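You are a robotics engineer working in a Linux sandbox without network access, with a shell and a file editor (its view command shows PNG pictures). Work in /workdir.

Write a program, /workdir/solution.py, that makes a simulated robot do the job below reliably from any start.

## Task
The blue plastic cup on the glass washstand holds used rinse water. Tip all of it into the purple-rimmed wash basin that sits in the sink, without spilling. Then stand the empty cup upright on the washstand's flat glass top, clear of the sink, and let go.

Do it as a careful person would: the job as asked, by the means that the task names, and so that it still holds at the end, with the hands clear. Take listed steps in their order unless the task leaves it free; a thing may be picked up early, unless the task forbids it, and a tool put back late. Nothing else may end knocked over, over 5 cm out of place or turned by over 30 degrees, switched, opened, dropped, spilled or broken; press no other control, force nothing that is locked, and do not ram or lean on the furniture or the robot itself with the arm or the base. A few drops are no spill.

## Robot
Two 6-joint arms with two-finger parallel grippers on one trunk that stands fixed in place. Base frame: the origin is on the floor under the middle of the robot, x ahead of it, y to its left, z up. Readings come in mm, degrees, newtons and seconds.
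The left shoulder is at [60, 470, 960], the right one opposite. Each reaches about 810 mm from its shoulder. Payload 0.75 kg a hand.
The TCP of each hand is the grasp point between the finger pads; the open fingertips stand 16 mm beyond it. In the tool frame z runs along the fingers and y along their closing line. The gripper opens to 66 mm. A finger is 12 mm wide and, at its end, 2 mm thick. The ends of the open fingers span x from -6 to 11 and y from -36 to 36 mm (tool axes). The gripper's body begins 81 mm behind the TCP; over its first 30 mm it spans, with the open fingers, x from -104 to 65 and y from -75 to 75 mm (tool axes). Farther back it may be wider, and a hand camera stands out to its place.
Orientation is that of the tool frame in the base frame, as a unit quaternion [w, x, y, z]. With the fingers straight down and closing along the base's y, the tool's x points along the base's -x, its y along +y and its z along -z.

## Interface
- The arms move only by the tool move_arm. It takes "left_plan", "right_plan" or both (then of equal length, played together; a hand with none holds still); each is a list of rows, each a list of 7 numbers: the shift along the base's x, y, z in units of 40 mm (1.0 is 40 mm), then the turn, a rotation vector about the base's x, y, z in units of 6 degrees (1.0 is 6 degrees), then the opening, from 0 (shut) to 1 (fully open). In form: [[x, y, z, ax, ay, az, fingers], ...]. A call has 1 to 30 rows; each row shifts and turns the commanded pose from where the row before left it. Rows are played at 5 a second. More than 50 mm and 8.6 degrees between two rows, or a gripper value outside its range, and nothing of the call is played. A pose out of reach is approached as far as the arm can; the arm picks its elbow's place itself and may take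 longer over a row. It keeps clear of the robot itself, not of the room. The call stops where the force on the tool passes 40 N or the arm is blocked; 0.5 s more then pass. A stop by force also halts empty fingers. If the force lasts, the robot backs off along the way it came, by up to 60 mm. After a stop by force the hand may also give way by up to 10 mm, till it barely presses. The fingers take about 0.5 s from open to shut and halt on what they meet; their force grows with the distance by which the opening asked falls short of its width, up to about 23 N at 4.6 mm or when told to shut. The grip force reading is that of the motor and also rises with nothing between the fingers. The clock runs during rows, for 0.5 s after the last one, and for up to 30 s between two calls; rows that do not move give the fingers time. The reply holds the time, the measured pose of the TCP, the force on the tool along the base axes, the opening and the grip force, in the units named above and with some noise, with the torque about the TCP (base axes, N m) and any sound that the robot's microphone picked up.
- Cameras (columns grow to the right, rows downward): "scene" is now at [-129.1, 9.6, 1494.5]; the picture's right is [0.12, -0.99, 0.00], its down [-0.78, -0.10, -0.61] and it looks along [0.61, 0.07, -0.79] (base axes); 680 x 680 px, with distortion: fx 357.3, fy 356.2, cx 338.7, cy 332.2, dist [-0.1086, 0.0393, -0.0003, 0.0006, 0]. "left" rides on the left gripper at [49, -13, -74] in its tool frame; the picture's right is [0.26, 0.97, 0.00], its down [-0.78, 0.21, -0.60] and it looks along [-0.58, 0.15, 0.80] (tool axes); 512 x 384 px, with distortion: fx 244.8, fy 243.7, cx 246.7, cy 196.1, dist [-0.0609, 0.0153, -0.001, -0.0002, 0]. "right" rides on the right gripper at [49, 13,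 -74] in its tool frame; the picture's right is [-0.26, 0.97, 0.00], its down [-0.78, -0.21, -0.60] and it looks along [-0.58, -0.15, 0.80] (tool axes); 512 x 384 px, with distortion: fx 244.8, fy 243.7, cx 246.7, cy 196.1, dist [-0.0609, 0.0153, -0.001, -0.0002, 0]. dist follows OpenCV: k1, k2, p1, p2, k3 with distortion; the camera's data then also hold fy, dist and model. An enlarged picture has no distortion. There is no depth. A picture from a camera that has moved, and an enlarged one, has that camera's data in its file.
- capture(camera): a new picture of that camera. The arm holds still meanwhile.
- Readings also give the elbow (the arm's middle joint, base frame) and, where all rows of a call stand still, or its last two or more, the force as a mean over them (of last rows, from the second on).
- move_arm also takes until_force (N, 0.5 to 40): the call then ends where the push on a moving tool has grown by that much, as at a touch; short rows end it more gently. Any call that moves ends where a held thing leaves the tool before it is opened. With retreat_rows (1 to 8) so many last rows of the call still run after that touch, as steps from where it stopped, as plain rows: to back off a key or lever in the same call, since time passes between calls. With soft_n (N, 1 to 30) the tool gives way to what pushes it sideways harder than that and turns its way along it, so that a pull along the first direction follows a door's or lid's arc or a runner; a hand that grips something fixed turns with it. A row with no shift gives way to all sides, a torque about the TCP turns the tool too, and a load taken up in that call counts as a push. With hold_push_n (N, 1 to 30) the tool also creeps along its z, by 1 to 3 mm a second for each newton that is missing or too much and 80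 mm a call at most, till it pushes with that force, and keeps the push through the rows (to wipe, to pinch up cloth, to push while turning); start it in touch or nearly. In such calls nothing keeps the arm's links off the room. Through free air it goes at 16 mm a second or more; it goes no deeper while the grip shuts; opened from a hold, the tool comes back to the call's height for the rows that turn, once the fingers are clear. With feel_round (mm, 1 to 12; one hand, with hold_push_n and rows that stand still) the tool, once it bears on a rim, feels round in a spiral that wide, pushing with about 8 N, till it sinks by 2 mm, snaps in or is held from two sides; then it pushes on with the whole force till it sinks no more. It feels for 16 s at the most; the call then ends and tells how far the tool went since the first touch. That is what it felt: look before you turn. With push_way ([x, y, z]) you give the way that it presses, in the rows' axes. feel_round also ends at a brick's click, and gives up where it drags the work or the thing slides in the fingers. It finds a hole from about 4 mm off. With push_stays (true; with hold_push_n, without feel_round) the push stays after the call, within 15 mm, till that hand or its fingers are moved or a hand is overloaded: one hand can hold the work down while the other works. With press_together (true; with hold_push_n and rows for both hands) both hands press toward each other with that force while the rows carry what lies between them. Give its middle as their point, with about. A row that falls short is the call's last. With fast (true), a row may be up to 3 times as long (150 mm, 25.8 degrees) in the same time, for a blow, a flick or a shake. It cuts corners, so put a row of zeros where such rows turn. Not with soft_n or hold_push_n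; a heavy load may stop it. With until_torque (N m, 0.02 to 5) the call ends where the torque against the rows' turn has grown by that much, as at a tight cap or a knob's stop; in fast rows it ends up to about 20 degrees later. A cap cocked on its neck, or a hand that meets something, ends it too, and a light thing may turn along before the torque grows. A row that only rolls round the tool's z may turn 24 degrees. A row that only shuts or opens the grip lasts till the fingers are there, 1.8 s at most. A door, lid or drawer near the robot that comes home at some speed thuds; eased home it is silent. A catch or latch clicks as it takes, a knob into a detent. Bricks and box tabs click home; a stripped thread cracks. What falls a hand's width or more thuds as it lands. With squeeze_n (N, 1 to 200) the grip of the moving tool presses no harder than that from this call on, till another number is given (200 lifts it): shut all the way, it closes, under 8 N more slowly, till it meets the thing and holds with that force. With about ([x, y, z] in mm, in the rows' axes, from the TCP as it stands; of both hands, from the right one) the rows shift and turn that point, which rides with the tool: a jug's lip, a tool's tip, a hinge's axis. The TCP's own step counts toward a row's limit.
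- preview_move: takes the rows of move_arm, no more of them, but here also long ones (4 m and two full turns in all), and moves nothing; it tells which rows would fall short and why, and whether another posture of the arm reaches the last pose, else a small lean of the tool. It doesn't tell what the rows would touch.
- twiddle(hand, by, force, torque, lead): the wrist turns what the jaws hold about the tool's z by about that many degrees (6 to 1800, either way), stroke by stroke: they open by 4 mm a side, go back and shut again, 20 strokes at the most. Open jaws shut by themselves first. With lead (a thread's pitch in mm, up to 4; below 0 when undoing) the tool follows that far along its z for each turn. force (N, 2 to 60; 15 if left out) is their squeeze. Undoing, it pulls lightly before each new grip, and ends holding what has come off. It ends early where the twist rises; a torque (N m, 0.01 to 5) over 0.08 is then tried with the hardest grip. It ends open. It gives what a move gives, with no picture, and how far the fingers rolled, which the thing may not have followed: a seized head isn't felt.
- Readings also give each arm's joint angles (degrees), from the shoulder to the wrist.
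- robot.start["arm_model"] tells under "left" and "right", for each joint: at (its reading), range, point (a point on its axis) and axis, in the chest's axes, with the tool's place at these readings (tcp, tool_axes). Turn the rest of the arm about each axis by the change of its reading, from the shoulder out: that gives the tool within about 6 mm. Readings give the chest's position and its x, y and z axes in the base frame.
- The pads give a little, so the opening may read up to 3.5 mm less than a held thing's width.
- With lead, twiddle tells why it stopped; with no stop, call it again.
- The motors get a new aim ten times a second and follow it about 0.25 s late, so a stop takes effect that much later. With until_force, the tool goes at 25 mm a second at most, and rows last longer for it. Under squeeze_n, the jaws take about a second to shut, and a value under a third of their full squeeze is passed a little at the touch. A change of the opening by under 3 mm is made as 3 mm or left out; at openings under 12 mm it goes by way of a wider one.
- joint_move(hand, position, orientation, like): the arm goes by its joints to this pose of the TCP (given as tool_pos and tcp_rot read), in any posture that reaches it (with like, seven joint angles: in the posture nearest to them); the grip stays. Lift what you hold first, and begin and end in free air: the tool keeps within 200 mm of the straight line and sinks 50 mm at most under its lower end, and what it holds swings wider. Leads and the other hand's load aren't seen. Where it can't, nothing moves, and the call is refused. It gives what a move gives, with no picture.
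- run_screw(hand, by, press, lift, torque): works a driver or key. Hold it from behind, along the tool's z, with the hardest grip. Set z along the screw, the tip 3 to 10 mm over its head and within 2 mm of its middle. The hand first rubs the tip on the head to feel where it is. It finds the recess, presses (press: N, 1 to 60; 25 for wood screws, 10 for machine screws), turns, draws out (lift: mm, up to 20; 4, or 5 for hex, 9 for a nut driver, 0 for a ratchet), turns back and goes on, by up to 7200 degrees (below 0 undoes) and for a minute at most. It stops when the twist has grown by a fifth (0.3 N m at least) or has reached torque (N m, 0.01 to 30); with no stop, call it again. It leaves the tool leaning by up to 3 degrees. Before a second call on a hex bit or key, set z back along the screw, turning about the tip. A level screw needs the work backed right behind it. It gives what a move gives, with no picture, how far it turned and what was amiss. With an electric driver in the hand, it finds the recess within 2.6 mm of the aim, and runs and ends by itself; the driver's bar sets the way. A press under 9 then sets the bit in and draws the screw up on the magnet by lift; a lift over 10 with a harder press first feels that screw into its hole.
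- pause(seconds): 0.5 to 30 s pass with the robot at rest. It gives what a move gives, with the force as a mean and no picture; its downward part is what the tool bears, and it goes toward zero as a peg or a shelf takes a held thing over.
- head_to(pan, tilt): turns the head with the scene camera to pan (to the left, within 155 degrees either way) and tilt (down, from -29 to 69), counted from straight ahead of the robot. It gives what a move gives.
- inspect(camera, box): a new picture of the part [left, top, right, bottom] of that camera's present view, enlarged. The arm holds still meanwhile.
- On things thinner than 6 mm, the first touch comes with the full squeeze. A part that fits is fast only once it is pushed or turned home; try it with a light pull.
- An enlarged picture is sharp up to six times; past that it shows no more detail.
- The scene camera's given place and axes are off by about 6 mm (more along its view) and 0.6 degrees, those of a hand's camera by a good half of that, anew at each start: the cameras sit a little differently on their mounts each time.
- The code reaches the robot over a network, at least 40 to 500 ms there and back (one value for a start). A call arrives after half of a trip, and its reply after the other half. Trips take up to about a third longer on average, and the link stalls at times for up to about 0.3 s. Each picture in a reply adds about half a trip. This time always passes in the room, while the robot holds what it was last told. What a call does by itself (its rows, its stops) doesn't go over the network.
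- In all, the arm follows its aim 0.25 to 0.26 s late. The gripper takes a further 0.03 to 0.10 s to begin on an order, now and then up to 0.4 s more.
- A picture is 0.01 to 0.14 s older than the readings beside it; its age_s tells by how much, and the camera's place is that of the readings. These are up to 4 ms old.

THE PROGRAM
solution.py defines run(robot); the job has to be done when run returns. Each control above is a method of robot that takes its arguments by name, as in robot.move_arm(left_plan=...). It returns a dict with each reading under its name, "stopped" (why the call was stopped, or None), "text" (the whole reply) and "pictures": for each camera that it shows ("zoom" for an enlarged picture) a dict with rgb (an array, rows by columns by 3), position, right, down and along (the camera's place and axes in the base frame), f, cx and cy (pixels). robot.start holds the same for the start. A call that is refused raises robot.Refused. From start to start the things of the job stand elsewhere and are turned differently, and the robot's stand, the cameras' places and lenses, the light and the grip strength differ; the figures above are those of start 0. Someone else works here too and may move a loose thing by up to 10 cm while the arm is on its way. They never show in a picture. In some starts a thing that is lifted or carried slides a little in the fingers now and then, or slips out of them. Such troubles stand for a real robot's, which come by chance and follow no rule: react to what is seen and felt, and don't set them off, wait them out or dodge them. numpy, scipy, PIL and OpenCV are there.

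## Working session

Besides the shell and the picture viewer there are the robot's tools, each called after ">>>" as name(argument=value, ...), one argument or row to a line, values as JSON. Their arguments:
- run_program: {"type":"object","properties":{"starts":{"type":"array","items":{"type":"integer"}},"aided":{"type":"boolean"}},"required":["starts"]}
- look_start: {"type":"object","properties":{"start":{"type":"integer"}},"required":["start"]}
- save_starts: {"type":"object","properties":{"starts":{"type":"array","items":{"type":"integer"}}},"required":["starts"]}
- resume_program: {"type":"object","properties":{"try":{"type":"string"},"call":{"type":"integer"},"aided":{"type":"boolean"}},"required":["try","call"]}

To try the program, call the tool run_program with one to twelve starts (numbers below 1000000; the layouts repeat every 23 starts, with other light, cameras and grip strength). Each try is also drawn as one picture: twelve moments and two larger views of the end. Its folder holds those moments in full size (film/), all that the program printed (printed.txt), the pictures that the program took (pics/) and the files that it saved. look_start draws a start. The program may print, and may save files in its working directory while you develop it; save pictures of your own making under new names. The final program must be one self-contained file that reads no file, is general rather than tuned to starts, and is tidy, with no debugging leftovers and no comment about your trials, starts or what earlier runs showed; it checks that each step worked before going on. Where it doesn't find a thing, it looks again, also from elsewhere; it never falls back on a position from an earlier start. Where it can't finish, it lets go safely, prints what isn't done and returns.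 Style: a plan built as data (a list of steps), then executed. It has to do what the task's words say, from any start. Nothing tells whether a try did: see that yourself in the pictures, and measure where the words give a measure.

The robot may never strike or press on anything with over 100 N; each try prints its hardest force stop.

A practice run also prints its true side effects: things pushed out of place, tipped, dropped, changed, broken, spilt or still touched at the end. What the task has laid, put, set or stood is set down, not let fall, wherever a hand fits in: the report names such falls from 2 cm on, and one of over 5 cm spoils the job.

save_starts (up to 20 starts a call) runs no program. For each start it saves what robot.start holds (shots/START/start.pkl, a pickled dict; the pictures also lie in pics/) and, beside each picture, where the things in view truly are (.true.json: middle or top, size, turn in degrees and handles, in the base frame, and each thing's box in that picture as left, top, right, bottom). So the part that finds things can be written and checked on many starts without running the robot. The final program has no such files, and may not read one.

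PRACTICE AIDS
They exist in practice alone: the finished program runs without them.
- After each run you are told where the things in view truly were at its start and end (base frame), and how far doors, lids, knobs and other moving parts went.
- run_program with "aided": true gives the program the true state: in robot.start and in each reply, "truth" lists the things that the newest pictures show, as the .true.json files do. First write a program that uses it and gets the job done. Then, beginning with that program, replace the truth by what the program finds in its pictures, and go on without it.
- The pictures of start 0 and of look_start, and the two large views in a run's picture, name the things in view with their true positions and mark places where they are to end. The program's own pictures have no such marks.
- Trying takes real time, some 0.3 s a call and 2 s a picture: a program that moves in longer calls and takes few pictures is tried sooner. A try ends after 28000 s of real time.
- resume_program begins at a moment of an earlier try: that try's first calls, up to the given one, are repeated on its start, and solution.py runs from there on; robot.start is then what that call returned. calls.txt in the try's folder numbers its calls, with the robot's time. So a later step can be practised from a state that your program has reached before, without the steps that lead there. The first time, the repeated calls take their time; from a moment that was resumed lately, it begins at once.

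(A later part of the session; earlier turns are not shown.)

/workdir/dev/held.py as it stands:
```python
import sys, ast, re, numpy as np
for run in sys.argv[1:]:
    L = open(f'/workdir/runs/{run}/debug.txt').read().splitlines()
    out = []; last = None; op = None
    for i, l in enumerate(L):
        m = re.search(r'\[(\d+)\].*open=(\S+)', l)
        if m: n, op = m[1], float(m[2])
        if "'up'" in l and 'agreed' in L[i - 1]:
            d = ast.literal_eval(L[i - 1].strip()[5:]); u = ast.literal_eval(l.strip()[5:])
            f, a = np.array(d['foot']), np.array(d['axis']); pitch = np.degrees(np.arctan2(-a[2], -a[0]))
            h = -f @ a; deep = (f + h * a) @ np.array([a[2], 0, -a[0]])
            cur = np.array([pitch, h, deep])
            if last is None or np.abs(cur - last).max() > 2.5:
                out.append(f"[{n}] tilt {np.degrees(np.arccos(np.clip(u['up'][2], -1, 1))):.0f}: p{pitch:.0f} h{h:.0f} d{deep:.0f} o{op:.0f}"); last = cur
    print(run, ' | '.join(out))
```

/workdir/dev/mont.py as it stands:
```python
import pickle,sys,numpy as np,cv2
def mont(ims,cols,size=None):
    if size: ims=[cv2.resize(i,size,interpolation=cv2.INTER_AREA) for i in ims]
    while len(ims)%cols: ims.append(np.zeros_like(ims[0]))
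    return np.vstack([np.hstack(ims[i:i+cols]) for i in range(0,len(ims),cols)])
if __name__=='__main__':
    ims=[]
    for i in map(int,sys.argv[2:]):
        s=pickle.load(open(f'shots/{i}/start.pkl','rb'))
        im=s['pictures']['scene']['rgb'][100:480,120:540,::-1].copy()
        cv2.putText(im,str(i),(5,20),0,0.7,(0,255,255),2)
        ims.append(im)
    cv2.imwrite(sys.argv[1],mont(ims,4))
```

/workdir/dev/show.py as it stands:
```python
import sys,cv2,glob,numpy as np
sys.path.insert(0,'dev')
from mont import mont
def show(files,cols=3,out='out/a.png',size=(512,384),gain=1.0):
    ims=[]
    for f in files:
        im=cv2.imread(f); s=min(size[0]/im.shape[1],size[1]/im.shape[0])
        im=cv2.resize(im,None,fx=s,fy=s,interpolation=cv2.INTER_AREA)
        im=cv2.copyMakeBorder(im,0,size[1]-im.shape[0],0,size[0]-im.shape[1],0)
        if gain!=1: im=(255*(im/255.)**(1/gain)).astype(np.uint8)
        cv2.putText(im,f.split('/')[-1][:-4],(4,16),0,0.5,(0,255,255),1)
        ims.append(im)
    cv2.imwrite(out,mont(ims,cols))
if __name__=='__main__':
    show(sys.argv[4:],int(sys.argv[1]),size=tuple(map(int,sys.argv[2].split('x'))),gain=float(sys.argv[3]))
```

>>> run_program(
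  starts=[200,201,202,203,204,205,206,207,208,209,210,211],
)

```text
start 200: the program ran to its end; ended at 157 s after 79 calls; force stops 0; side effects: none; picture: runs/023_start200/film.png
truly, at the start (base frame, mm): plastic cup middle [358.0, 315.0, 930.0], turned 51.0 degrees; purple-rimmed wash basin middle [486.0, 107.0, 846.0], turned -42.0 degrees; amber glass washstand middle [512.0, 113.0, 490.0], turned -45.0 degrees; wiping rag middle [507.0, 383.0, 896.0], its own corners [[447.0, 468.0, 881.0], [431.0, 391.0, 890.0], [551.0, 327.0, 887.0], [537.0, 367.0, 883.0]], 38% lying open
truly, at the end (base frame, mm): plastic cup middle [358.0, 334.0, 930.0], turned 54.0 degrees; purple-rimmed wash basin middle [486.0, 107.0, 846.0], turned -42.0 degrees; amber glass washstand middle [512.0, 113.0, 490.0], turned -45.0 degrees; wiping rag middle [507.0, 383.0, 896.0], its own corners [[447.0, 468.0, 881.0], [431.0, 391.0, 890.0], [551.0, 327.0, 887.0], [537.0, 367.0, 883.0]], 38% lying open
truly, parts that move: mixer lever turns from 0 (shut) to 28 (open) degrees: -0 at the start, -0 to -0 on the way, -0 at the end; mixer collar turns from -60 (shut) to 60 (open) degrees: 50.2 at the start, 50.2 to 50.2 on the way, 50.2 at the end; low wall tap lever turns from 0 (shut) to 80 (open) degrees: 0 at the start, 0 to 0 on the way, 0 at the end
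Done: the water is in the basin, and the empty cup stands on the glass.

start 201: the program ran to its end; ended at 139 s after 84 calls; force stops 0; side effects: none; picture: runs/023_start201/film.png
truly, at the start (base frame, mm): plastic cup middle [349.0, 269.0, 930.0], turned -57.0 degrees; purple-rimmed wash basin middle [522.0, 72.0, 846.0], turned -42.0 degrees; amber glass washstand middle [548.0, 77.0, 490.0], turned -45.0 degrees; wiping rag middle [542.0, 347.0, 896.0], its own corners [[482.0, 432.0, 881.0], [467.0, 356.0, 890.0], [586.0, 291.0, 887.0], [573.0, 332.0, 883.0]], 38% lying open; animal print curtain middle [625.0, 289.0, 1465.0], its own corners [[377.0, 504.0, 1137.0], [871.0, 53.0, 1131.0], [885.0, 26.0, 1800.0], [392.0, 519.0, 1800.0]], 5% lying open
truly, at the end (base frame, mm): plastic cup middle [396.0, 308.0, 930.0], turned -48.0 degrees; purple-rimmed wash basin middle [522.0, 72.0, 846.0], turned -42.0 degrees; amber glass washstand middle [548.0, 77.0, 490.0], turned -45.0 degrees; wiping rag middle [542.0, 347.0, 896.0], its own corners [[482.0, 432.0, 881.0], [467.0, 356.0, 890.0], [586.0, 291.0, 887.0], [573.0, 332.0, 883.0]], 38% lying open; animal print curtain middle [625.0, 289.0, 1465.0], its own corners [[377.0, 504.0, 1137.0], [871.0, 53.0, 1131.0], [885.0, 26.0, 1800.0], [392.0, 519.0, 1800.0]], 5% lying open
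truly, parts that move: mixer lever turns from 0 (shut) to 28 (open) degrees: -0 at the start, -0 to -0 on the way, -0 at the end; mixer collar turns from -60 (shut) to 60 (open) degrees: 50.2 at the start, 50.2 to 50.2 on the way, 50.2 at the end; low wall tap lever turns from 0 (shut) to 80 (open) degrees: 0 at the start, 0 to 0 on the way, 0 at the end
Done: the water is in the basin, and the empty cup stands on the glass.

start 202: the program ran to its end; ended at 138 s after 79 calls; force stops 0; side effects: none; picture: runs/023_start202/film.png
truly, at the start (base frame, mm): plastic cup middle [359.0, 332.0, 930.0], turned -6.0 degrees; purple-rimmed wash basin middle [486.0, 107.0, 846.0], turned -42.0 degrees; amber glass washstand middle [512.0, 113.0, 490.0], turned -45.0 degrees; wiping rag middle [507.0, 383.0, 896.0], its own corners [[447.0, 468.0, 881.0], [431.0, 391.0, 890.0], [551.0, 327.0, 887.0], [537.0, 367.0, 883.0]], 38% lying open; animal print curtain middle [590.0, 324.0, 1465.0], its own corners [[341.0, 540.0, 1137.0], [836.0, 89.0, 1131.0], [849.0, 62.0, 1800.0], [356.0, 554.0, 1800.0]], 5% lying open
truly, at the end (base frame, mm): plastic cup middle [362.0, 347.0, 930.0], turned -9.0 degrees; purple-rimmed wash basin middle [486.0, 107.0, 846.0], turned -42.0 degrees; amber glass washstand middle [512.0, 113.0, 490.0], turned -45.0 degrees; wiping rag middle [507.0, 383.0, 896.0], its own corners [[447.0, 468.0, 881.0], [431.0, 391.0, 890.0], [551.0, 327.0, 887.0], [537.0, 367.0, 883.0]], 38% lying open; animal print curtain middle [590.0, 324.0, 1465.0], its own corners [[341.0, 540.0, 1137.0], [836.0, 89.0, 1131.0], [849.0, 62.0, 1800.0], [356.0, 554.0, 1800.0]], 5% lying open
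truly, parts that move: mixer lever turns from 0 (shut) to 28 (open) degrees: -0 at the start, -0 to -0 on the way, -0 at the end; mixer collar turns from -60 (shut) to 60 (open) degrees: 50.2 at the start, 50.2 to 50.2 on the way, 50.2 at the end; low wall tap lever turns from 0 (shut) to 80 (open) degrees: 0 at the start, 0 to 0 on the way, 0 at the end
Done: the water is in the basin, and the empty cup stands on the glass.

start 203: the program ran to its end; ended at 139 s after 79 calls; force stops 0; side effects: none; picture: runs/023_start203/film.png
truly, at the start (base frame, mm): plastic cup middle [344.0, 323.0, 930.0], turned -135.0 degrees; purple-rimmed wash basin middle [486.0, 107.0, 846.0], turned -42.0 degrees; amber glass washstand middle [512.0, 113.0, 490.0], turned -45.0 degrees; wiping rag middle [507.0, 383.0, 896.0], its own corners [[447.0, 468.0, 881.0], [431.0, 391.0, 890.0], [551.0, 327.0, 887.0], [537.0, 367.0, 883.0]], 38% lying open; animal print curtain middle [590.0, 324.0, 1465.0], its own corners [[341.0, 540.0, 1137.0], [836.0, 89.0, 1131.0], [849.0, 62.0, 1800.0], [356.0, 554.0, 1800.0]], 5% lying open
truly, at the end (base frame, mm): plastic cup middle [361.0, 347.0, 930.0], turned -131.0 degrees; purple-rimmed wash basin middle [486.0, 107.0, 846.0], turned -42.0 degrees; amber glass washstand middle [512.0, 113.0, 490.0], turned -45.0 degrees; wiping rag middle [507.0, 383.0, 896.0], its own corners [[447.0, 468.0, 881.0], [431.0, 391.0, 890.0], [551.0, 327.0, 887.0], [537.0, 367.0, 883.0]], 38% lying open; animal print curtain middle [590.0, 324.0, 1465.0], its own corners [[341.0, 540.0, 1137.0], [836.0, 89.0, 1131.0], [849.0, 62.0, 1800.0], [356.0, 554.0, 1800.0]], 5% lying open
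truly, parts that move: mixer lever turns from 0 (shut) to 28 (open) degrees: -0 at the start, -0 to -0 on the way, -0 at the end; mixer collar turns from -60 (shut) to 60 (open) degrees: 50.2 at the start, 50.2 to 50.2 on the way, 50.2 at the end; low wall tap lever turns from 0 (shut) to 80 (open) degrees: 0 at the start, 0 to 0 on the way, 0 at the end
Done: the water is in the basin, and the empty cup stands on the glass.

start 204: the program ran to its end; ended at 154 s after 84 calls; force stops 0; side effects: none; picture: runs/023_start204/film.png
truly, at the start (base frame, mm): plastic cup middle [358.0, 371.0, 930.0], turned 57.0 degrees; purple-rimmed wash basin middle [486.0, 107.0, 846.0], turned -42.0 degrees; amber glass washstand middle [512.0, 113.0, 490.0], turned -45.0 degrees; wiping rag middle [507.0, 383.0, 896.0], its own corners [[447.0, 468.0, 881.0], [431.0, 391.0, 890.0], [551.0, 327.0, 887.0], [537.0, 367.0, 883.0]], 38% lying open; animal print curtain middle [590.0, 324.0, 1465.0], its own corners [[341.0, 540.0, 1137.0], [836.0, 89.0, 1131.0], [849.0, 62.0, 1800.0], [356.0, 554.0, 1800.0]], 5% lying open
truly, at the end (base frame, mm): plastic cup middle [366.0, 362.0, 930.0], turned 56.0 degrees; purple-rimmed wash basin middle [486.0, 107.0, 846.0], turned -42.0 degrees; amber glass washstand middle [512.0, 113.0, 490.0], turned -45.0 degrees; wiping rag middle [507.0, 383.0, 896.0], its own corners [[447.0, 468.0, 881.0], [431.0, 391.0, 890.0], [551.0, 327.0, 887.0], [537.0, 367.0, 883.0]], 38% lying open; animal print curtain middle [590.0, 324.0, 1465.0], its own corners [[341.0, 540.0, 1137.0], [836.0, 89.0, 1131.0], [849.0, 62.0, 1800.0], [356.0, 554.0, 1800.0]], 5% lying open
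truly, parts that move: mixer lever turns from 0 (shut) to 28 (open) degrees: -0 at the start, -0 to -0 on the way, -0 at the end; mixer collar turns from -60 (shut) to 60 (open) degrees: 50.2 at the start, 50.2 to 50.2 on the way, 50.2 at the end; low wall tap lever turns from 0 (shut) to 80 (open) degrees: 0 at the start, 0 to 0 on the way, 0 at the end
Done: the water is in the basin, and the empty cup stands on the glass.

start 205: the program ran to its end; ended at 278 s after 145 calls; force stops 0; side effects: none; picture: runs/023_start205/film.png
truly, at the start (base frame, mm): plastic cup middle [363.0, 323.0, 930.0], turned 16.0 degrees; purple-rimmed wash basin middle [486.0, 107.0, 846.0], turned -42.0 degrees; amber glass washstand middle [512.0, 113.0, 490.0], turned -45.0 degrees; wiping rag middle [507.0, 383.0, 896.0], its own corners [[447.0, 468.0, 881.0], [431.0, 391.0, 890.0], [551.0, 327.0, 887.0], [537.0, 367.0, 883.0]], 38% lying open; animal print curtain middle [590.0, 324.0, 1465.0], its own corners [[341.0, 540.0, 1137.0], [836.0, 89.0, 1131.0], [849.0, 62.0, 1800.0], [356.0, 554.0, 1800.0]], 5% lying open; mixer lever middle [711.0, 174.0, 998.0], turned to -0.0 degrees (shut 0.0, open 28.0); mixer collar middle [715.0, 184.0, 979.0], turned to 50.2 degrees (shut -60.0, open 60.0)
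truly, at the end (base frame, mm): plastic cup middle [362.0, 346.0, 930.0], turned 18.0 degrees; purple-rimmed wash basin middle [486.0, 107.0, 846.0], turned -42.0 degrees; amber glass washstand middle [512.0, 113.0, 490.0], turned -45.0 degrees; wiping rag middle [507.0, 383.0, 896.0], its own corners [[447.0, 468.0, 881.0], [431.0, 391.0, 890.0], [551.0, 327.0, 887.0], [537.0, 367.0, 883.0]], 38% lying open; animal print curtain middle [590.0, 324.0, 1465.0], its own corners [[341.0, 540.0, 1137.0], [836.0, 89.0, 1131.0], [849.0, 62.0, 1800.0], [356.0, 554.0, 1800.0]], 5% lying open; mixer lever middle [711.0, 174.0, 998.0], turned to -0.0 degrees (shut 0.0, open 28.0); mixer collar middle [715.0, 184.0, 979.0], turned to 50.2 degrees (shut -60.0, open 60.0)
truly, parts that move: mixer lever turns from 0 (shut) to 28 (open) degrees: -0 at the start, -0 to -0 on the way, -0 at the end; mixer collar turns from -60 (shut) to 60 (open) degrees: 50.2 at the start, 50.2 to 50.2 on the way, 50.2 at the end; low wall tap lever turns from 0 (shut) to 80 (open) degrees: 0 at the start, 0 to 0 on the way, 0 at the end
Could not carry the cup over the basin: the cup has slipped in the fingers and is to be taken anew.
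Done: the water is in the basin, and the empty cup stands on the glass.

start 206: the program ran to its end; ended at 146 s after 81 calls; force stops 0; side effects: none; picture: runs/023_start206/film.png
truly, at the start (base frame, mm): plastic cup middle [419.0, 332.0, 930.0], turned -44.0 degrees; purple-rimmed wash basin middle [522.0, 72.0, 846.0], turned -42.0 degrees; amber glass washstand middle [548.0, 77.0, 490.0], turned -45.0 degrees; wiping rag middle [542.0, 347.0, 896.0], its own corners [[482.0, 432.0, 881.0], [467.0, 356.0, 890.0], [586.0, 291.0, 887.0], [573.0, 332.0, 883.0]], 38% lying open; animal print curtain middle [625.0, 289.0, 1465.0], its own corners [[377.0, 504.0, 1137.0], [871.0, 53.0, 1131.0], [885.0, 26.0, 1800.0], [392.0, 519.0, 1800.0]], 5% lying open
truly, at the end (base frame, mm): plastic cup middle [422.0, 326.0, 930.0], turned -40.0 degrees; purple-rimmed wash basin middle [522.0, 72.0, 846.0], turned -42.0 degrees; amber glass washstand middle [548.0, 77.0, 490.0], turned -45.0 degrees; wiping rag middle [542.0, 347.0, 896.0], its own corners [[482.0, 432.0, 881.0], [467.0, 356.0, 890.0], [586.0, 291.0, 887.0], [573.0, 332.0, 883.0]], 38% lying open; animal print curtain middle [625.0, 289.0, 1465.0], its own corners [[377.0, 504.0, 1137.0], [871.0, 53.0, 1131.0], [885.0, 26.0, 1800.0], [392.0, 519.0, 1800.0]], 5% lying open
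truly, parts that move: mixer collar turns from -60 (shut) to 60 (open) degrees: 50.2 at the start, 50.2 to 50.2 on the way, 50.2 at the end; mixer lever turns from 0 (shut) to 28 (open) degrees: -0 at the start, -0 to -0 on the way, -0 at the end; low wall tap lever turns from 0 (shut) to 80 (open) degrees: 0 at the start, 0 to 0 on the way, 0 at the end
Done: the water is in the basin, and the empty cup stands on the glass.

start 207: the program ran to its end; ended at 174 s after 88 calls; force stops 0; side effects: none; picture: runs/023_start207/film.png
truly, at the start (base frame, mm): plastic cup middle [364.0, 377.0, 930.0], turned 59.0 degrees; purple-rimmed wash basin middle [486.0, 107.0, 846.0], turned -42.0 degrees; amber glass washstand middle [512.0, 113.0, 490.0], turned -45.0 degrees; wiping rag middle [507.0, 383.0, 896.0], its own corners [[447.0, 468.0, 881.0], [431.0, 391.0, 890.0], [551.0, 327.0, 887.0], [537.0, 367.0, 883.0]], 38% lying open; animal print curtain middle [590.0, 324.0, 1465.0], its own corners [[341.0, 540.0, 1137.0], [836.0, 89.0, 1131.0], [849.0, 62.0, 1800.0], [356.0, 554.0, 1800.0]], 5% lying open
truly, at the end (base frame, mm): plastic cup middle [372.0, 374.0, 930.0], turned 59.0 degrees; purple-rimmed wash basin middle [486.0, 107.0, 846.0], turned -42.0 degrees; amber glass washstand middle [512.0, 113.0, 490.0], turned -45.0 degrees; wiping rag middle [507.0, 383.0, 896.0], its own corners [[447.0, 468.0, 881.0], [431.0, 391.0, 890.0], [551.0, 327.0, 887.0], [537.0, 367.0, 883.0]], 38% lying open; animal print curtain middle [590.0, 324.0, 1465.0], its own corners [[341.0, 540.0, 1137.0], [836.0, 89.0, 1131.0], [849.0, 62.0, 1800.0], [356.0, 554.0, 1800.0]], 5% lying open
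truly, parts that move: mixer lever turns from 0 (shut) to 28 (open) degrees: -0 at the start, -0 to -0 on the way, -0 at the end; mixer collar turns from -60 (shut) to 60 (open) degrees: 50.2 at the start, 50.2 to 50.2 on the way, 50.2 at the end; low wall tap lever turns from 0 (shut) to 80 (open) degrees: 0 at the start, 0 to 0 on the way, 0 at the end
Done: the water is in the basin, and the empty cup stands on the glass.

start 208: the program ran to its end; ended at 179 s after 87 calls; force stops 0; side effects: none; picture: runs/023_start208/film.png
truly, at the start (base frame, mm): plastic cup middle [319.0, 312.0, 930.0], turned 41.0 degrees; purple-rimmed wash basin middle [486.0, 107.0, 846.0], turned -42.0 degrees; amber glass washstand middle [512.0, 113.0, 490.0], turned -45.0 degrees; wiping rag middle [507.0, 383.0, 896.0], its own corners [[447.0, 468.0, 881.0], [431.0, 391.0, 890.0], [551.0, 327.0, 887.0], [537.0, 367.0, 883.0]], 38% lying open
truly, at the end (base frame, mm): plastic cup middle [361.0, 343.0, 930.0], turned 44.0 degrees; purple-rimmed wash basin middle [486.0, 107.0, 846.0], turned -42.0 degrees; amber glass washstand middle [512.0, 113.0, 490.0], turned -45.0 degrees; wiping rag middle [507.0, 383.0, 896.0], its own corners [[447.0, 468.0, 881.0], [431.0, 391.0, 890.0], [551.0, 327.0, 887.0], [537.0, 367.0, 883.0]], 38% lying open
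truly, parts that move: mixer lever turns from 0 (shut) to 28 (open) degrees: -0 at the start, -0 to -0 on the way, -0 at the end; mixer collar turns from -60 (shut) to 60 (open) degrees: 50.2 at the start, 50.2 to 50.2 on the way, 50.2 at the end; low wall tap lever turns from 0 (shut) to 80 (open) degrees: 0 at the start, 0 to 0 on the way, 0 at the end
Done: the water is in the basin, and the empty cup stands on the glass.

start 209: the program ran to its end; ended at 179 s after 85 calls; force stops 0; side effects: none; picture: runs/023_start209/film.png
truly, at the start (base frame, mm): plastic cup middle [402.0, 318.0, 930.0], turned -36.0 degrees; purple-rimmed wash basin middle [522.0, 72.0, 846.0], turned -42.0 degrees; amber glass washstand middle [548.0, 77.0, 490.0], turned -45.0 degrees; wiping rag middle [542.0, 347.0, 896.0], its own corners [[482.0, 432.0, 881.0], [467.0, 356.0, 890.0], [586.0, 291.0, 887.0], [573.0, 332.0, 883.0]], 38% lying open; animal print curtain middle [625.0, 289.0, 1465.0], its own corners [[377.0, 504.0, 1137.0], [871.0, 53.0, 1131.0], [885.0, 26.0, 1800.0], [392.0, 519.0, 1800.0]], 5% lying open
truly, at the end (base frame, mm): plastic cup middle [401.0, 313.0, 930.0], turned -37.0 degrees; purple-rimmed wash basin middle [522.0, 72.0, 846.0], turned -42.0 degrees; amber glass washstand middle [548.0, 77.0, 490.0], turned -45.0 degrees; wiping rag middle [542.0, 347.0, 896.0], its own corners [[482.0, 432.0, 881.0], [467.0, 356.0, 890.0], [586.0, 291.0, 887.0], [573.0, 332.0, 883.0]], 38% lying open; animal print curtain middle [625.0, 289.0, 1465.0], its own corners [[377.0, 504.0, 1137.0], [871.0, 53.0, 1131.0], [885.0, 26.0, 1800.0], [392.0, 519.0, 1800.0]], 5% lying open
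truly, parts that move: mixer collar turns from -60 (shut) to 60 (open) degrees: 50.2 at the start, 50.2 to 50.2 on the way, 50.2 at the end; mixer lever turns from 0 (shut) to 28 (open) degrees: -0 at the start, -0 to -0 on the way, -0 at the end; low wall tap lever turns from 0 (shut) to 80 (open) degrees: 0 at the start, 0 to 0 on the way, 0 at the end
Done: the water is in the basin, and the empty cup stands on the glass.

start 210: the program ran to its end; ended at 156 s after 82 calls; force stops 0; side effects: none; picture: runs/023_start210/film.png
truly, at the start (base frame, mm): plastic cup middle [378.0, 371.0, 930.0], turned -49.0 degrees; purple-rimmed wash basin middle [486.0, 107.0, 846.0], turned -42.0 degrees; amber glass washstand middle [512.0, 113.0, 490.0], turned -45.0 degrees; wiping rag middle [507.0, 383.0, 896.0], its own corners [[447.0, 468.0, 881.0], [431.0, 391.0, 890.0], [551.0, 327.0, 887.0], [537.0, 367.0, 883.0]], 38% lying open; animal print curtain middle [590.0, 324.0, 1465.0], its own corners [[341.0, 540.0, 1137.0], [836.0, 89.0, 1131.0], [849.0, 62.0, 1800.0], [356.0, 554.0, 1800.0]], 5% lying open
truly, at the end (base frame, mm): plastic cup middle [377.0, 370.0, 930.0], turned -49.0 degrees; purple-rimmed wash basin middle [486.0, 107.0, 846.0], turned -42.0 degrees; amber glass washstand middle [512.0, 113.0, 490.0], turned -45.0 degrees; wiping rag middle [507.0, 383.0, 896.0], its own corners [[447.0, 468.0, 881.0], [431.0, 391.0, 890.0], [551.0, 327.0, 887.0], [537.0, 367.0, 883.0]], 38% lying open; animal print curtain middle [590.0, 324.0, 1465.0], its own corners [[341.0, 540.0, 1137.0], [836.0, 89.0, 1131.0], [849.0, 62.0, 1800.0], [356.0, 554.0, 1800.0]], 5% lying open
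truly, parts that move: mixer lever turns from 0 (shut) to 28 (open) degrees: -0 at the start, -0 to -0 on the way, -0 at the end; mixer collar turns from -60 (shut) to 60 (open) degrees: 50.2 at the start, 50.2 to 50.2 on the way, 50.2 at the end; low wall tap lever turns from 0 (shut) to 80 (open) degrees: 0 at the start, 0 to 0 on the way, 0 at the end
Done: the water is in the basin, and the empty cup stands on the glass.

start 211: the program ran to its end; ended at 143 s after 79 calls; force stops 0; side effects: none; picture: runs/023_start211/film.png
truly, at the start (base frame, mm): plastic cup middle [342.0, 332.0, 930.0], turned 87.0 degrees; purple-rimmed wash basin middle [486.0, 107.0, 846.0], turned -42.0 degrees; amber glass washstand middle [512.0, 113.0, 490.0], turned -45.0 degrees; wiping rag middle [507.0, 383.0, 896.0], its own corners [[447.0, 468.0, 881.0], [431.0, 391.0, 890.0], [551.0, 327.0, 887.0], [537.0, 367.0, 883.0]], 38% lying open; animal print curtain middle [590.0, 324.0, 1465.0], its own corners [[341.0, 540.0, 1137.0], [836.0, 89.0, 1131.0], [849.0, 62.0, 1800.0], [356.0, 554.0, 1800.0]], 5% lying open
truly, at the end (base frame, mm): plastic cup middle [360.0, 337.0, 930.0], turned 89.0 degrees; purple-rimmed wash basin middle [486.0, 107.0, 846.0], turned -42.0 degrees; amber glass washstand middle [512.0, 113.0, 490.0], turned -45.0 degrees; wiping rag middle [507.0, 383.0, 896.0], its own corners [[447.0, 468.0, 881.0], [431.0, 391.0, 890.0], [551.0, 327.0, 887.0], [537.0, 367.0, 883.0]], 38% lying open; animal print curtain middle [590.0, 324.0, 1465.0], its own corners [[341.0, 540.0, 1137.0], [836.0, 89.0, 1131.0], [849.0, 62.0, 1800.0], [356.0, 554.0, 1800.0]], 5% lying open
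truly, parts that move: mixer lever turns from 0 (shut) to 28 (open) degrees: -0 at the start, -0 to -0 on the way, -0 at the end; mixer collar turns from -60 (shut) to 60 (open) degrees: 50.2 at the start, 50.2 to 50.2 on the way, 50.2 at the end; low wall tap lever turns from 0 (shut) to 80 (open) degrees: 0 at the start, 0 to 0 on the way, 0 at the end
Done: the water is in the basin, and the empty cup stands on the glass.
```

```bash
cd /workdir && python3 dev/held.py $(cd runs; ls -d 023_*) && python3 dev/show.py 3 600x300 1.3 runs/023_*/peek_after.png
```

```text
023_start200 [26] tilt 0: p38 h50 d3 o64
023_start201 [31] tilt 0: p38 h51 d4 o64 | [69] tilt 0: p35 h50 d5 o64
023_start202 [26] tilt 0: p38 h48 d2 o63 | [41] tilt 117: p40 h41 d4 o61 | [43] tilt 138: p36 h40 d5 o61
023_start203 [26] tilt 0: p38 h50 d4 o63
023_start204 [31] tilt 0: p38 h51 d3 o64
023_start205 [24] tilt 0: p38 h51 d3 o63 | [26] tilt 11: p49 h64 d-0 o65 | [93] tilt 0: p38 h50 d5 o63 | [95] tilt 0: p38 h60 d5 o64 | [119] tilt 0: p39 h57 d4 o64 | [130] tilt 0: p36 h57 d5 o64
023_start206 [28] tilt 0: p38 h49 d3 o64 | [51] tilt 0: p38 h45 d-3 o61 | [57] tilt 0: p36 h41 d-5 o60
023_start207 [33] tilt 0: p38 h48 d3 o64
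023_start208 [31] tilt 0: p38 h50 d4 o64 | [60] tilt 0: p37 h44 d4 o61
023_start209 [30] tilt 0: p38 h50 d2 o63 | [35] tilt 0: p41 h47 d3 o62 | [53] tilt 0: p40 h37 d4 o60 | [57] tilt 0: p41 h31 d4 o59 | [59] tilt 0: p38 h31 d5 o59
023_start210 [29] tilt 0: p38 h49 d3 o63
023_start211 [24] tilt 0: p38 h51 d4 o63 | [62] tilt 0: p35 h50 d5 o63
```

View /workdir/out/a.png

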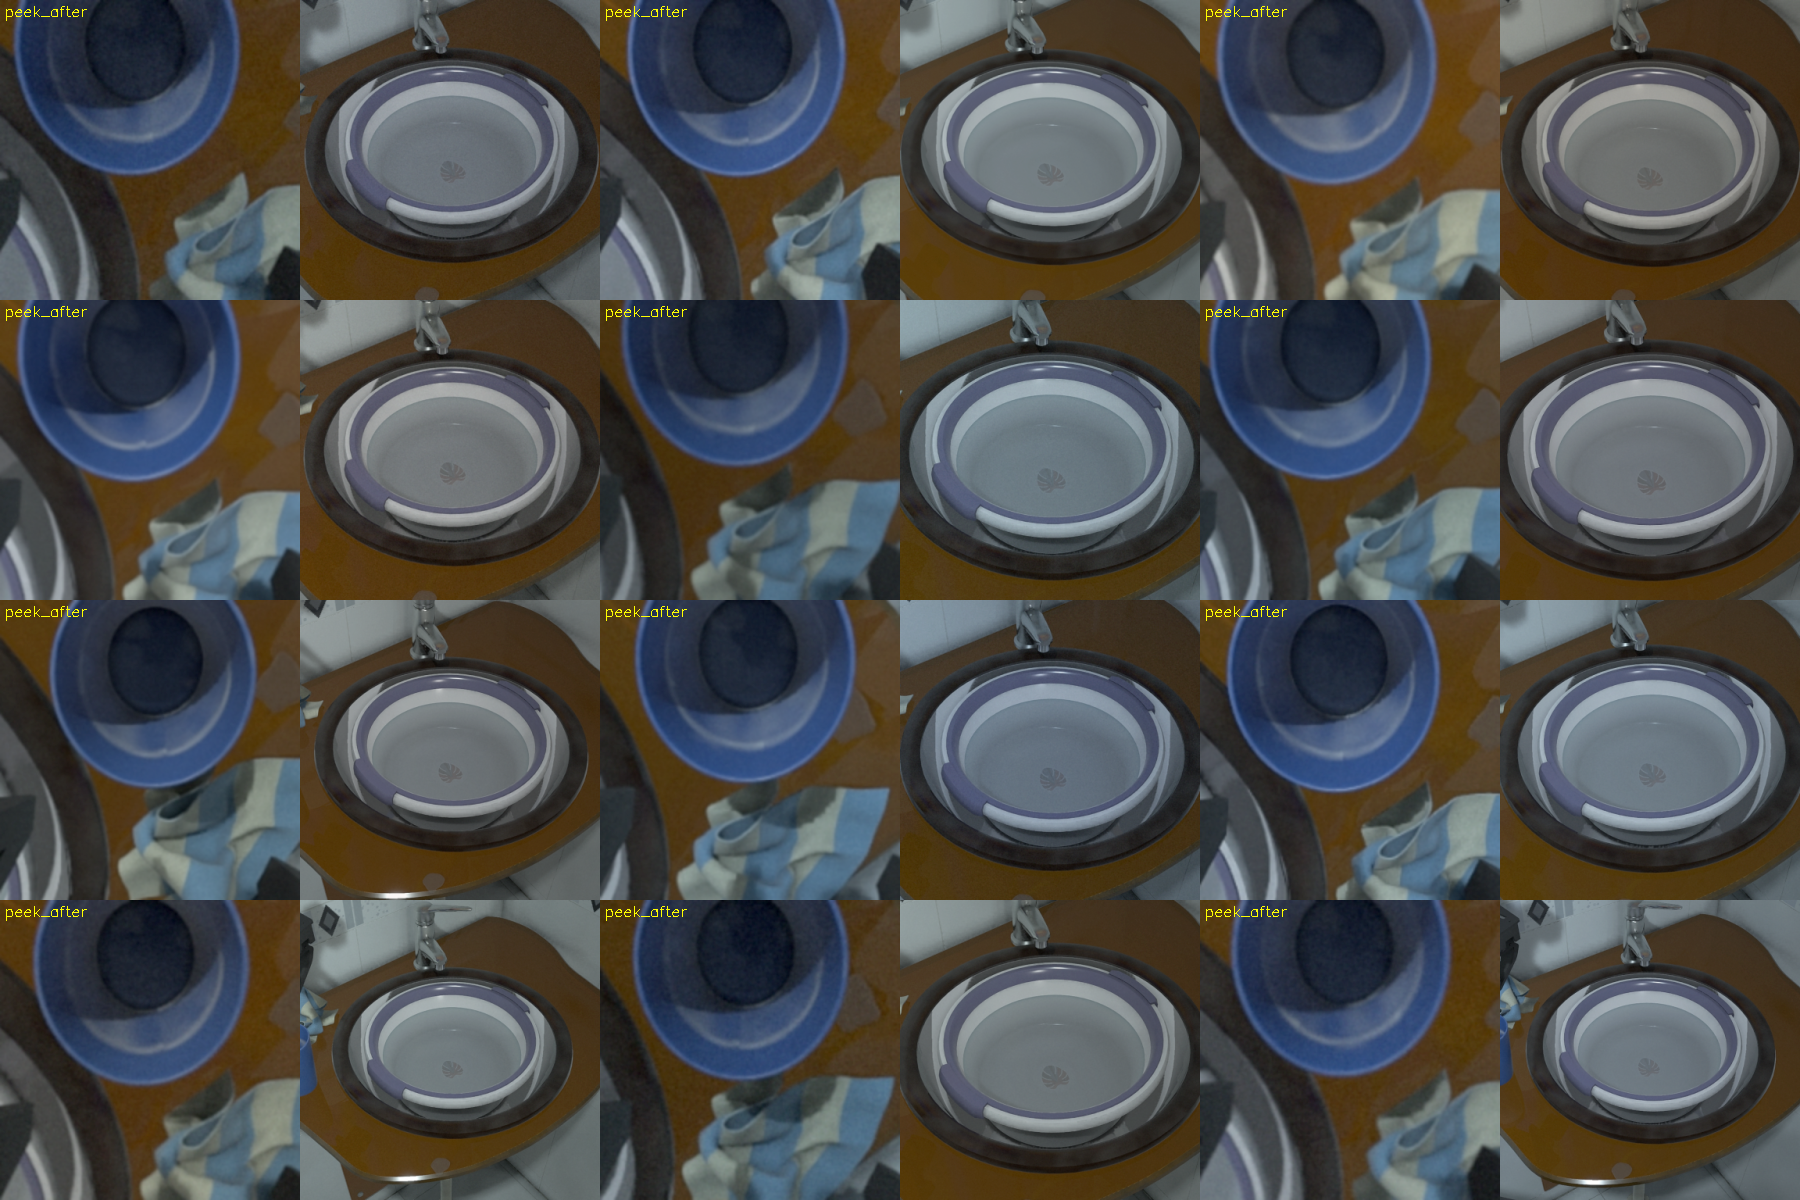

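```bash
cd /workdir && python3 dev/show.py 2 768x384 1.3 runs/023_start200/peek_before.png runs/023_start200/peek_after.png runs/023_start205/peek_before.png runs/023_start205/peek_after.png; python3 dev/brief.py 023_start205 | sed -n 20,75p
```

```text
[17] left ag0.85 lk0.86 tool[22.0 1.0 48] cost 0.3 [-1.4 -1.0 0.7 2.0 -1.8 3.3 362 324]
[18] t=32.5 r6 o65.9  at[352 333 920] miss[0.3 0.6 0.6]
[19] left ag0.87 lk0.84 tool[22.3 -0.3 35] cost 0.3 [-1.4 -0.9 0.7 2.0 -1.8 3.3 362 324]
[20] t=35.4 r6 o65.9  at[360 327 912] miss[0.3 0.6 0.1]
[21] left ag0.94 lk0.82 tool[22.3 -0.7 20.9] cost 0.3 [-1.4 -0.8 0.6 2.0 -1.8 3.4 363 324]
[22] t=38.5 r8 o65.9  at[359 325 930] miss[-0.8 -1.3 -0.7]
[23] left ag0.83 lk0.83 tool[38 0.6 33] cost 0.1 [-1.4 -0.8 0.6 2.0 -1.8 3.4 362 324]
[24] t=42.0 r7 o63.0 
[25] left ag0.96 lk0.96 tool[38 -0.1 33] cup[362 323 931] tilt 0
[26] t=46.5 r10 o65.0  at[361 325 999] miss[0.7 0.7 -1.5]
[27] left ag0.93 lk0.50 tool[42 -1.5 49] cup[363 323 985] tilt 11
[28] t=50.1 r8 o65.0  at[359 326 998] miss[-1.5 0.3 -0.5]
Could not carry the cup over the basin: the cup has slipped in the fingers and is to be taken anew.
[29] left ag0.96 lk0.96 tool[42 -1.6 48] cup[359 326 984] tilt 0
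[30] t=53.2 r4 o65.0  at[360 325 1000] miss[0.6 -0.2 -0.4]
[31] left ag0.95 lk0.95 tool[42 -1.7 48] cup[360 326 985] tilt 0
[32] scene
      merit=50.85 cross=20.60 bend=-22.00 foot=[359 347 880] own=[-262 78 880]
[33] t=57.5 r6 o65.0  at[359 347 1002] miss[-0.0 0.4 1.9]
[34] left ag0.97 lk0.97 tool[42 -1.7 48] cup[359 347 988] tilt 0
[35] t=60.9 r6 o65.0  at[359 345 972] miss[-0.3 -1.6 0.3]
[36] left ag0.97 lk0.97 tool[42 -1.7 48] cup[358 345 958] tilt 0
[37] t=64.3 r7 o65.0  at[360 348 954] miss[0.9 1.2 -0.5]
[38] t=66.0 r4 o65.0  at[359 347 951] miss[-0.9 -0.3 -0.3]
[39] t=67.7 r4 o65.0  at[359 347 950] miss[-0.2 -0.2 1.1]
[40] t=69.4 r4 o65.0  at[359 347 947] miss[0.0 0.1 -0.4]
[41] t=71.1 r4 o65.0  at[359 348 945] miss[0.2 0.2 0.4]
[42] t=72.8 r4 o65.0  at[360 347 944] miss[0.8 -0.5 2.3]
[43] t=74.5 r4 o65.0  at[361 346 944] miss[1.0 -0.7 2.5]
[44] t=76.2 r4 o65.0  at[361 346 944] miss[-0.5 -0.2 -0.1]
[45] left ag0.97 lk0.97 tool[43 -1.7 47] cup[360 346 930] tilt 0
      touched=1.00 foot=[360 347 880] lean=0.63 gap=-0.25
[46] t=79.0 r5 o65.9 
[47] t=81.5 r8 o65.9  at[360 346 923] miss[0.1 0.4 2.2]
[48] left ag0.91 lk0.84 tool[27.1 -2.0 31] cost 0.6 [-1.3 -0.7 0.7 1.9 -1.7 3.5 359 346]
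[49] t=83.9 r4 o65.9  at[359 346 922] miss[-0.2 -0.0 -0.4]
[50] left ag0.96 lk0.84 tool[27.2 -0.7 30] cost 0.5 [-1.2 -0.7 0.7 1.9 -1.7 3.6 359 346]
[51] t=89.1 r18 o65.9  at[357 348 912] miss[0.1 0.3 0.4]
[52] left ag0.89 lk0.83 tool[22.7 0.2 22.7] cost 0.2 [-1.3 -0.8 0.8 1.9 -1.8 3.6 359 346]
[53] t=93.7 r15 o65.9  at[314 376 951] miss[0.5 -0.9 -0.8]
[54] t=96.6 r10 o65.9  at[313 376 1028] miss[-1.6 0.1 -2.0]
[55] scene
      side=left bend=-22.00 merit=42.90 cup=[359 344 880] own=[-260 76 880]
[56] t=100.7 r10 o65.9  at[312 377 1032] miss[1.6 -0.3 1.6]
[57] scene
[58] left ag0.92 lk0.87 tool[13.6 -2.4 163] cost 0.5 [-1.3 -0.7 0.6 2.0 -1.8 3.5 359 343]
[59] t=105.1 r10 o65.9  at[310 375 1029] miss[-0.6 -0.5 -0.5]
[60] left ag0.81 lk0.88 tool[84 2.6 138] cost 0.7 [-1.3 -0.7 0.5 2.0 -1.8 3.3 360 344]
      shift=[1.1 -0.3 0.0] seen=1.00
[61] t=109.9 r16 o65.9  at[396 348 1057] miss[1.1 0.7 1.4]
[62] left
[63] scene
[64] inspect {camera: scene, box: [253, 172, 423, 342]
[65] t=115.8 r16 o65.9  at[310 376 1030] miss[-0.6 0.4 -0.4]
[66] t=118.5 r9 o65.9  at[311 376 954] miss[-0.7 -0.5 0.6]
[67] left ag0.95 lk0.89 tool[21.6 1.4 94] cost 0.7 [-1.4 -0.8 0.5 2.0 -1.8 3.3 360 344]
```

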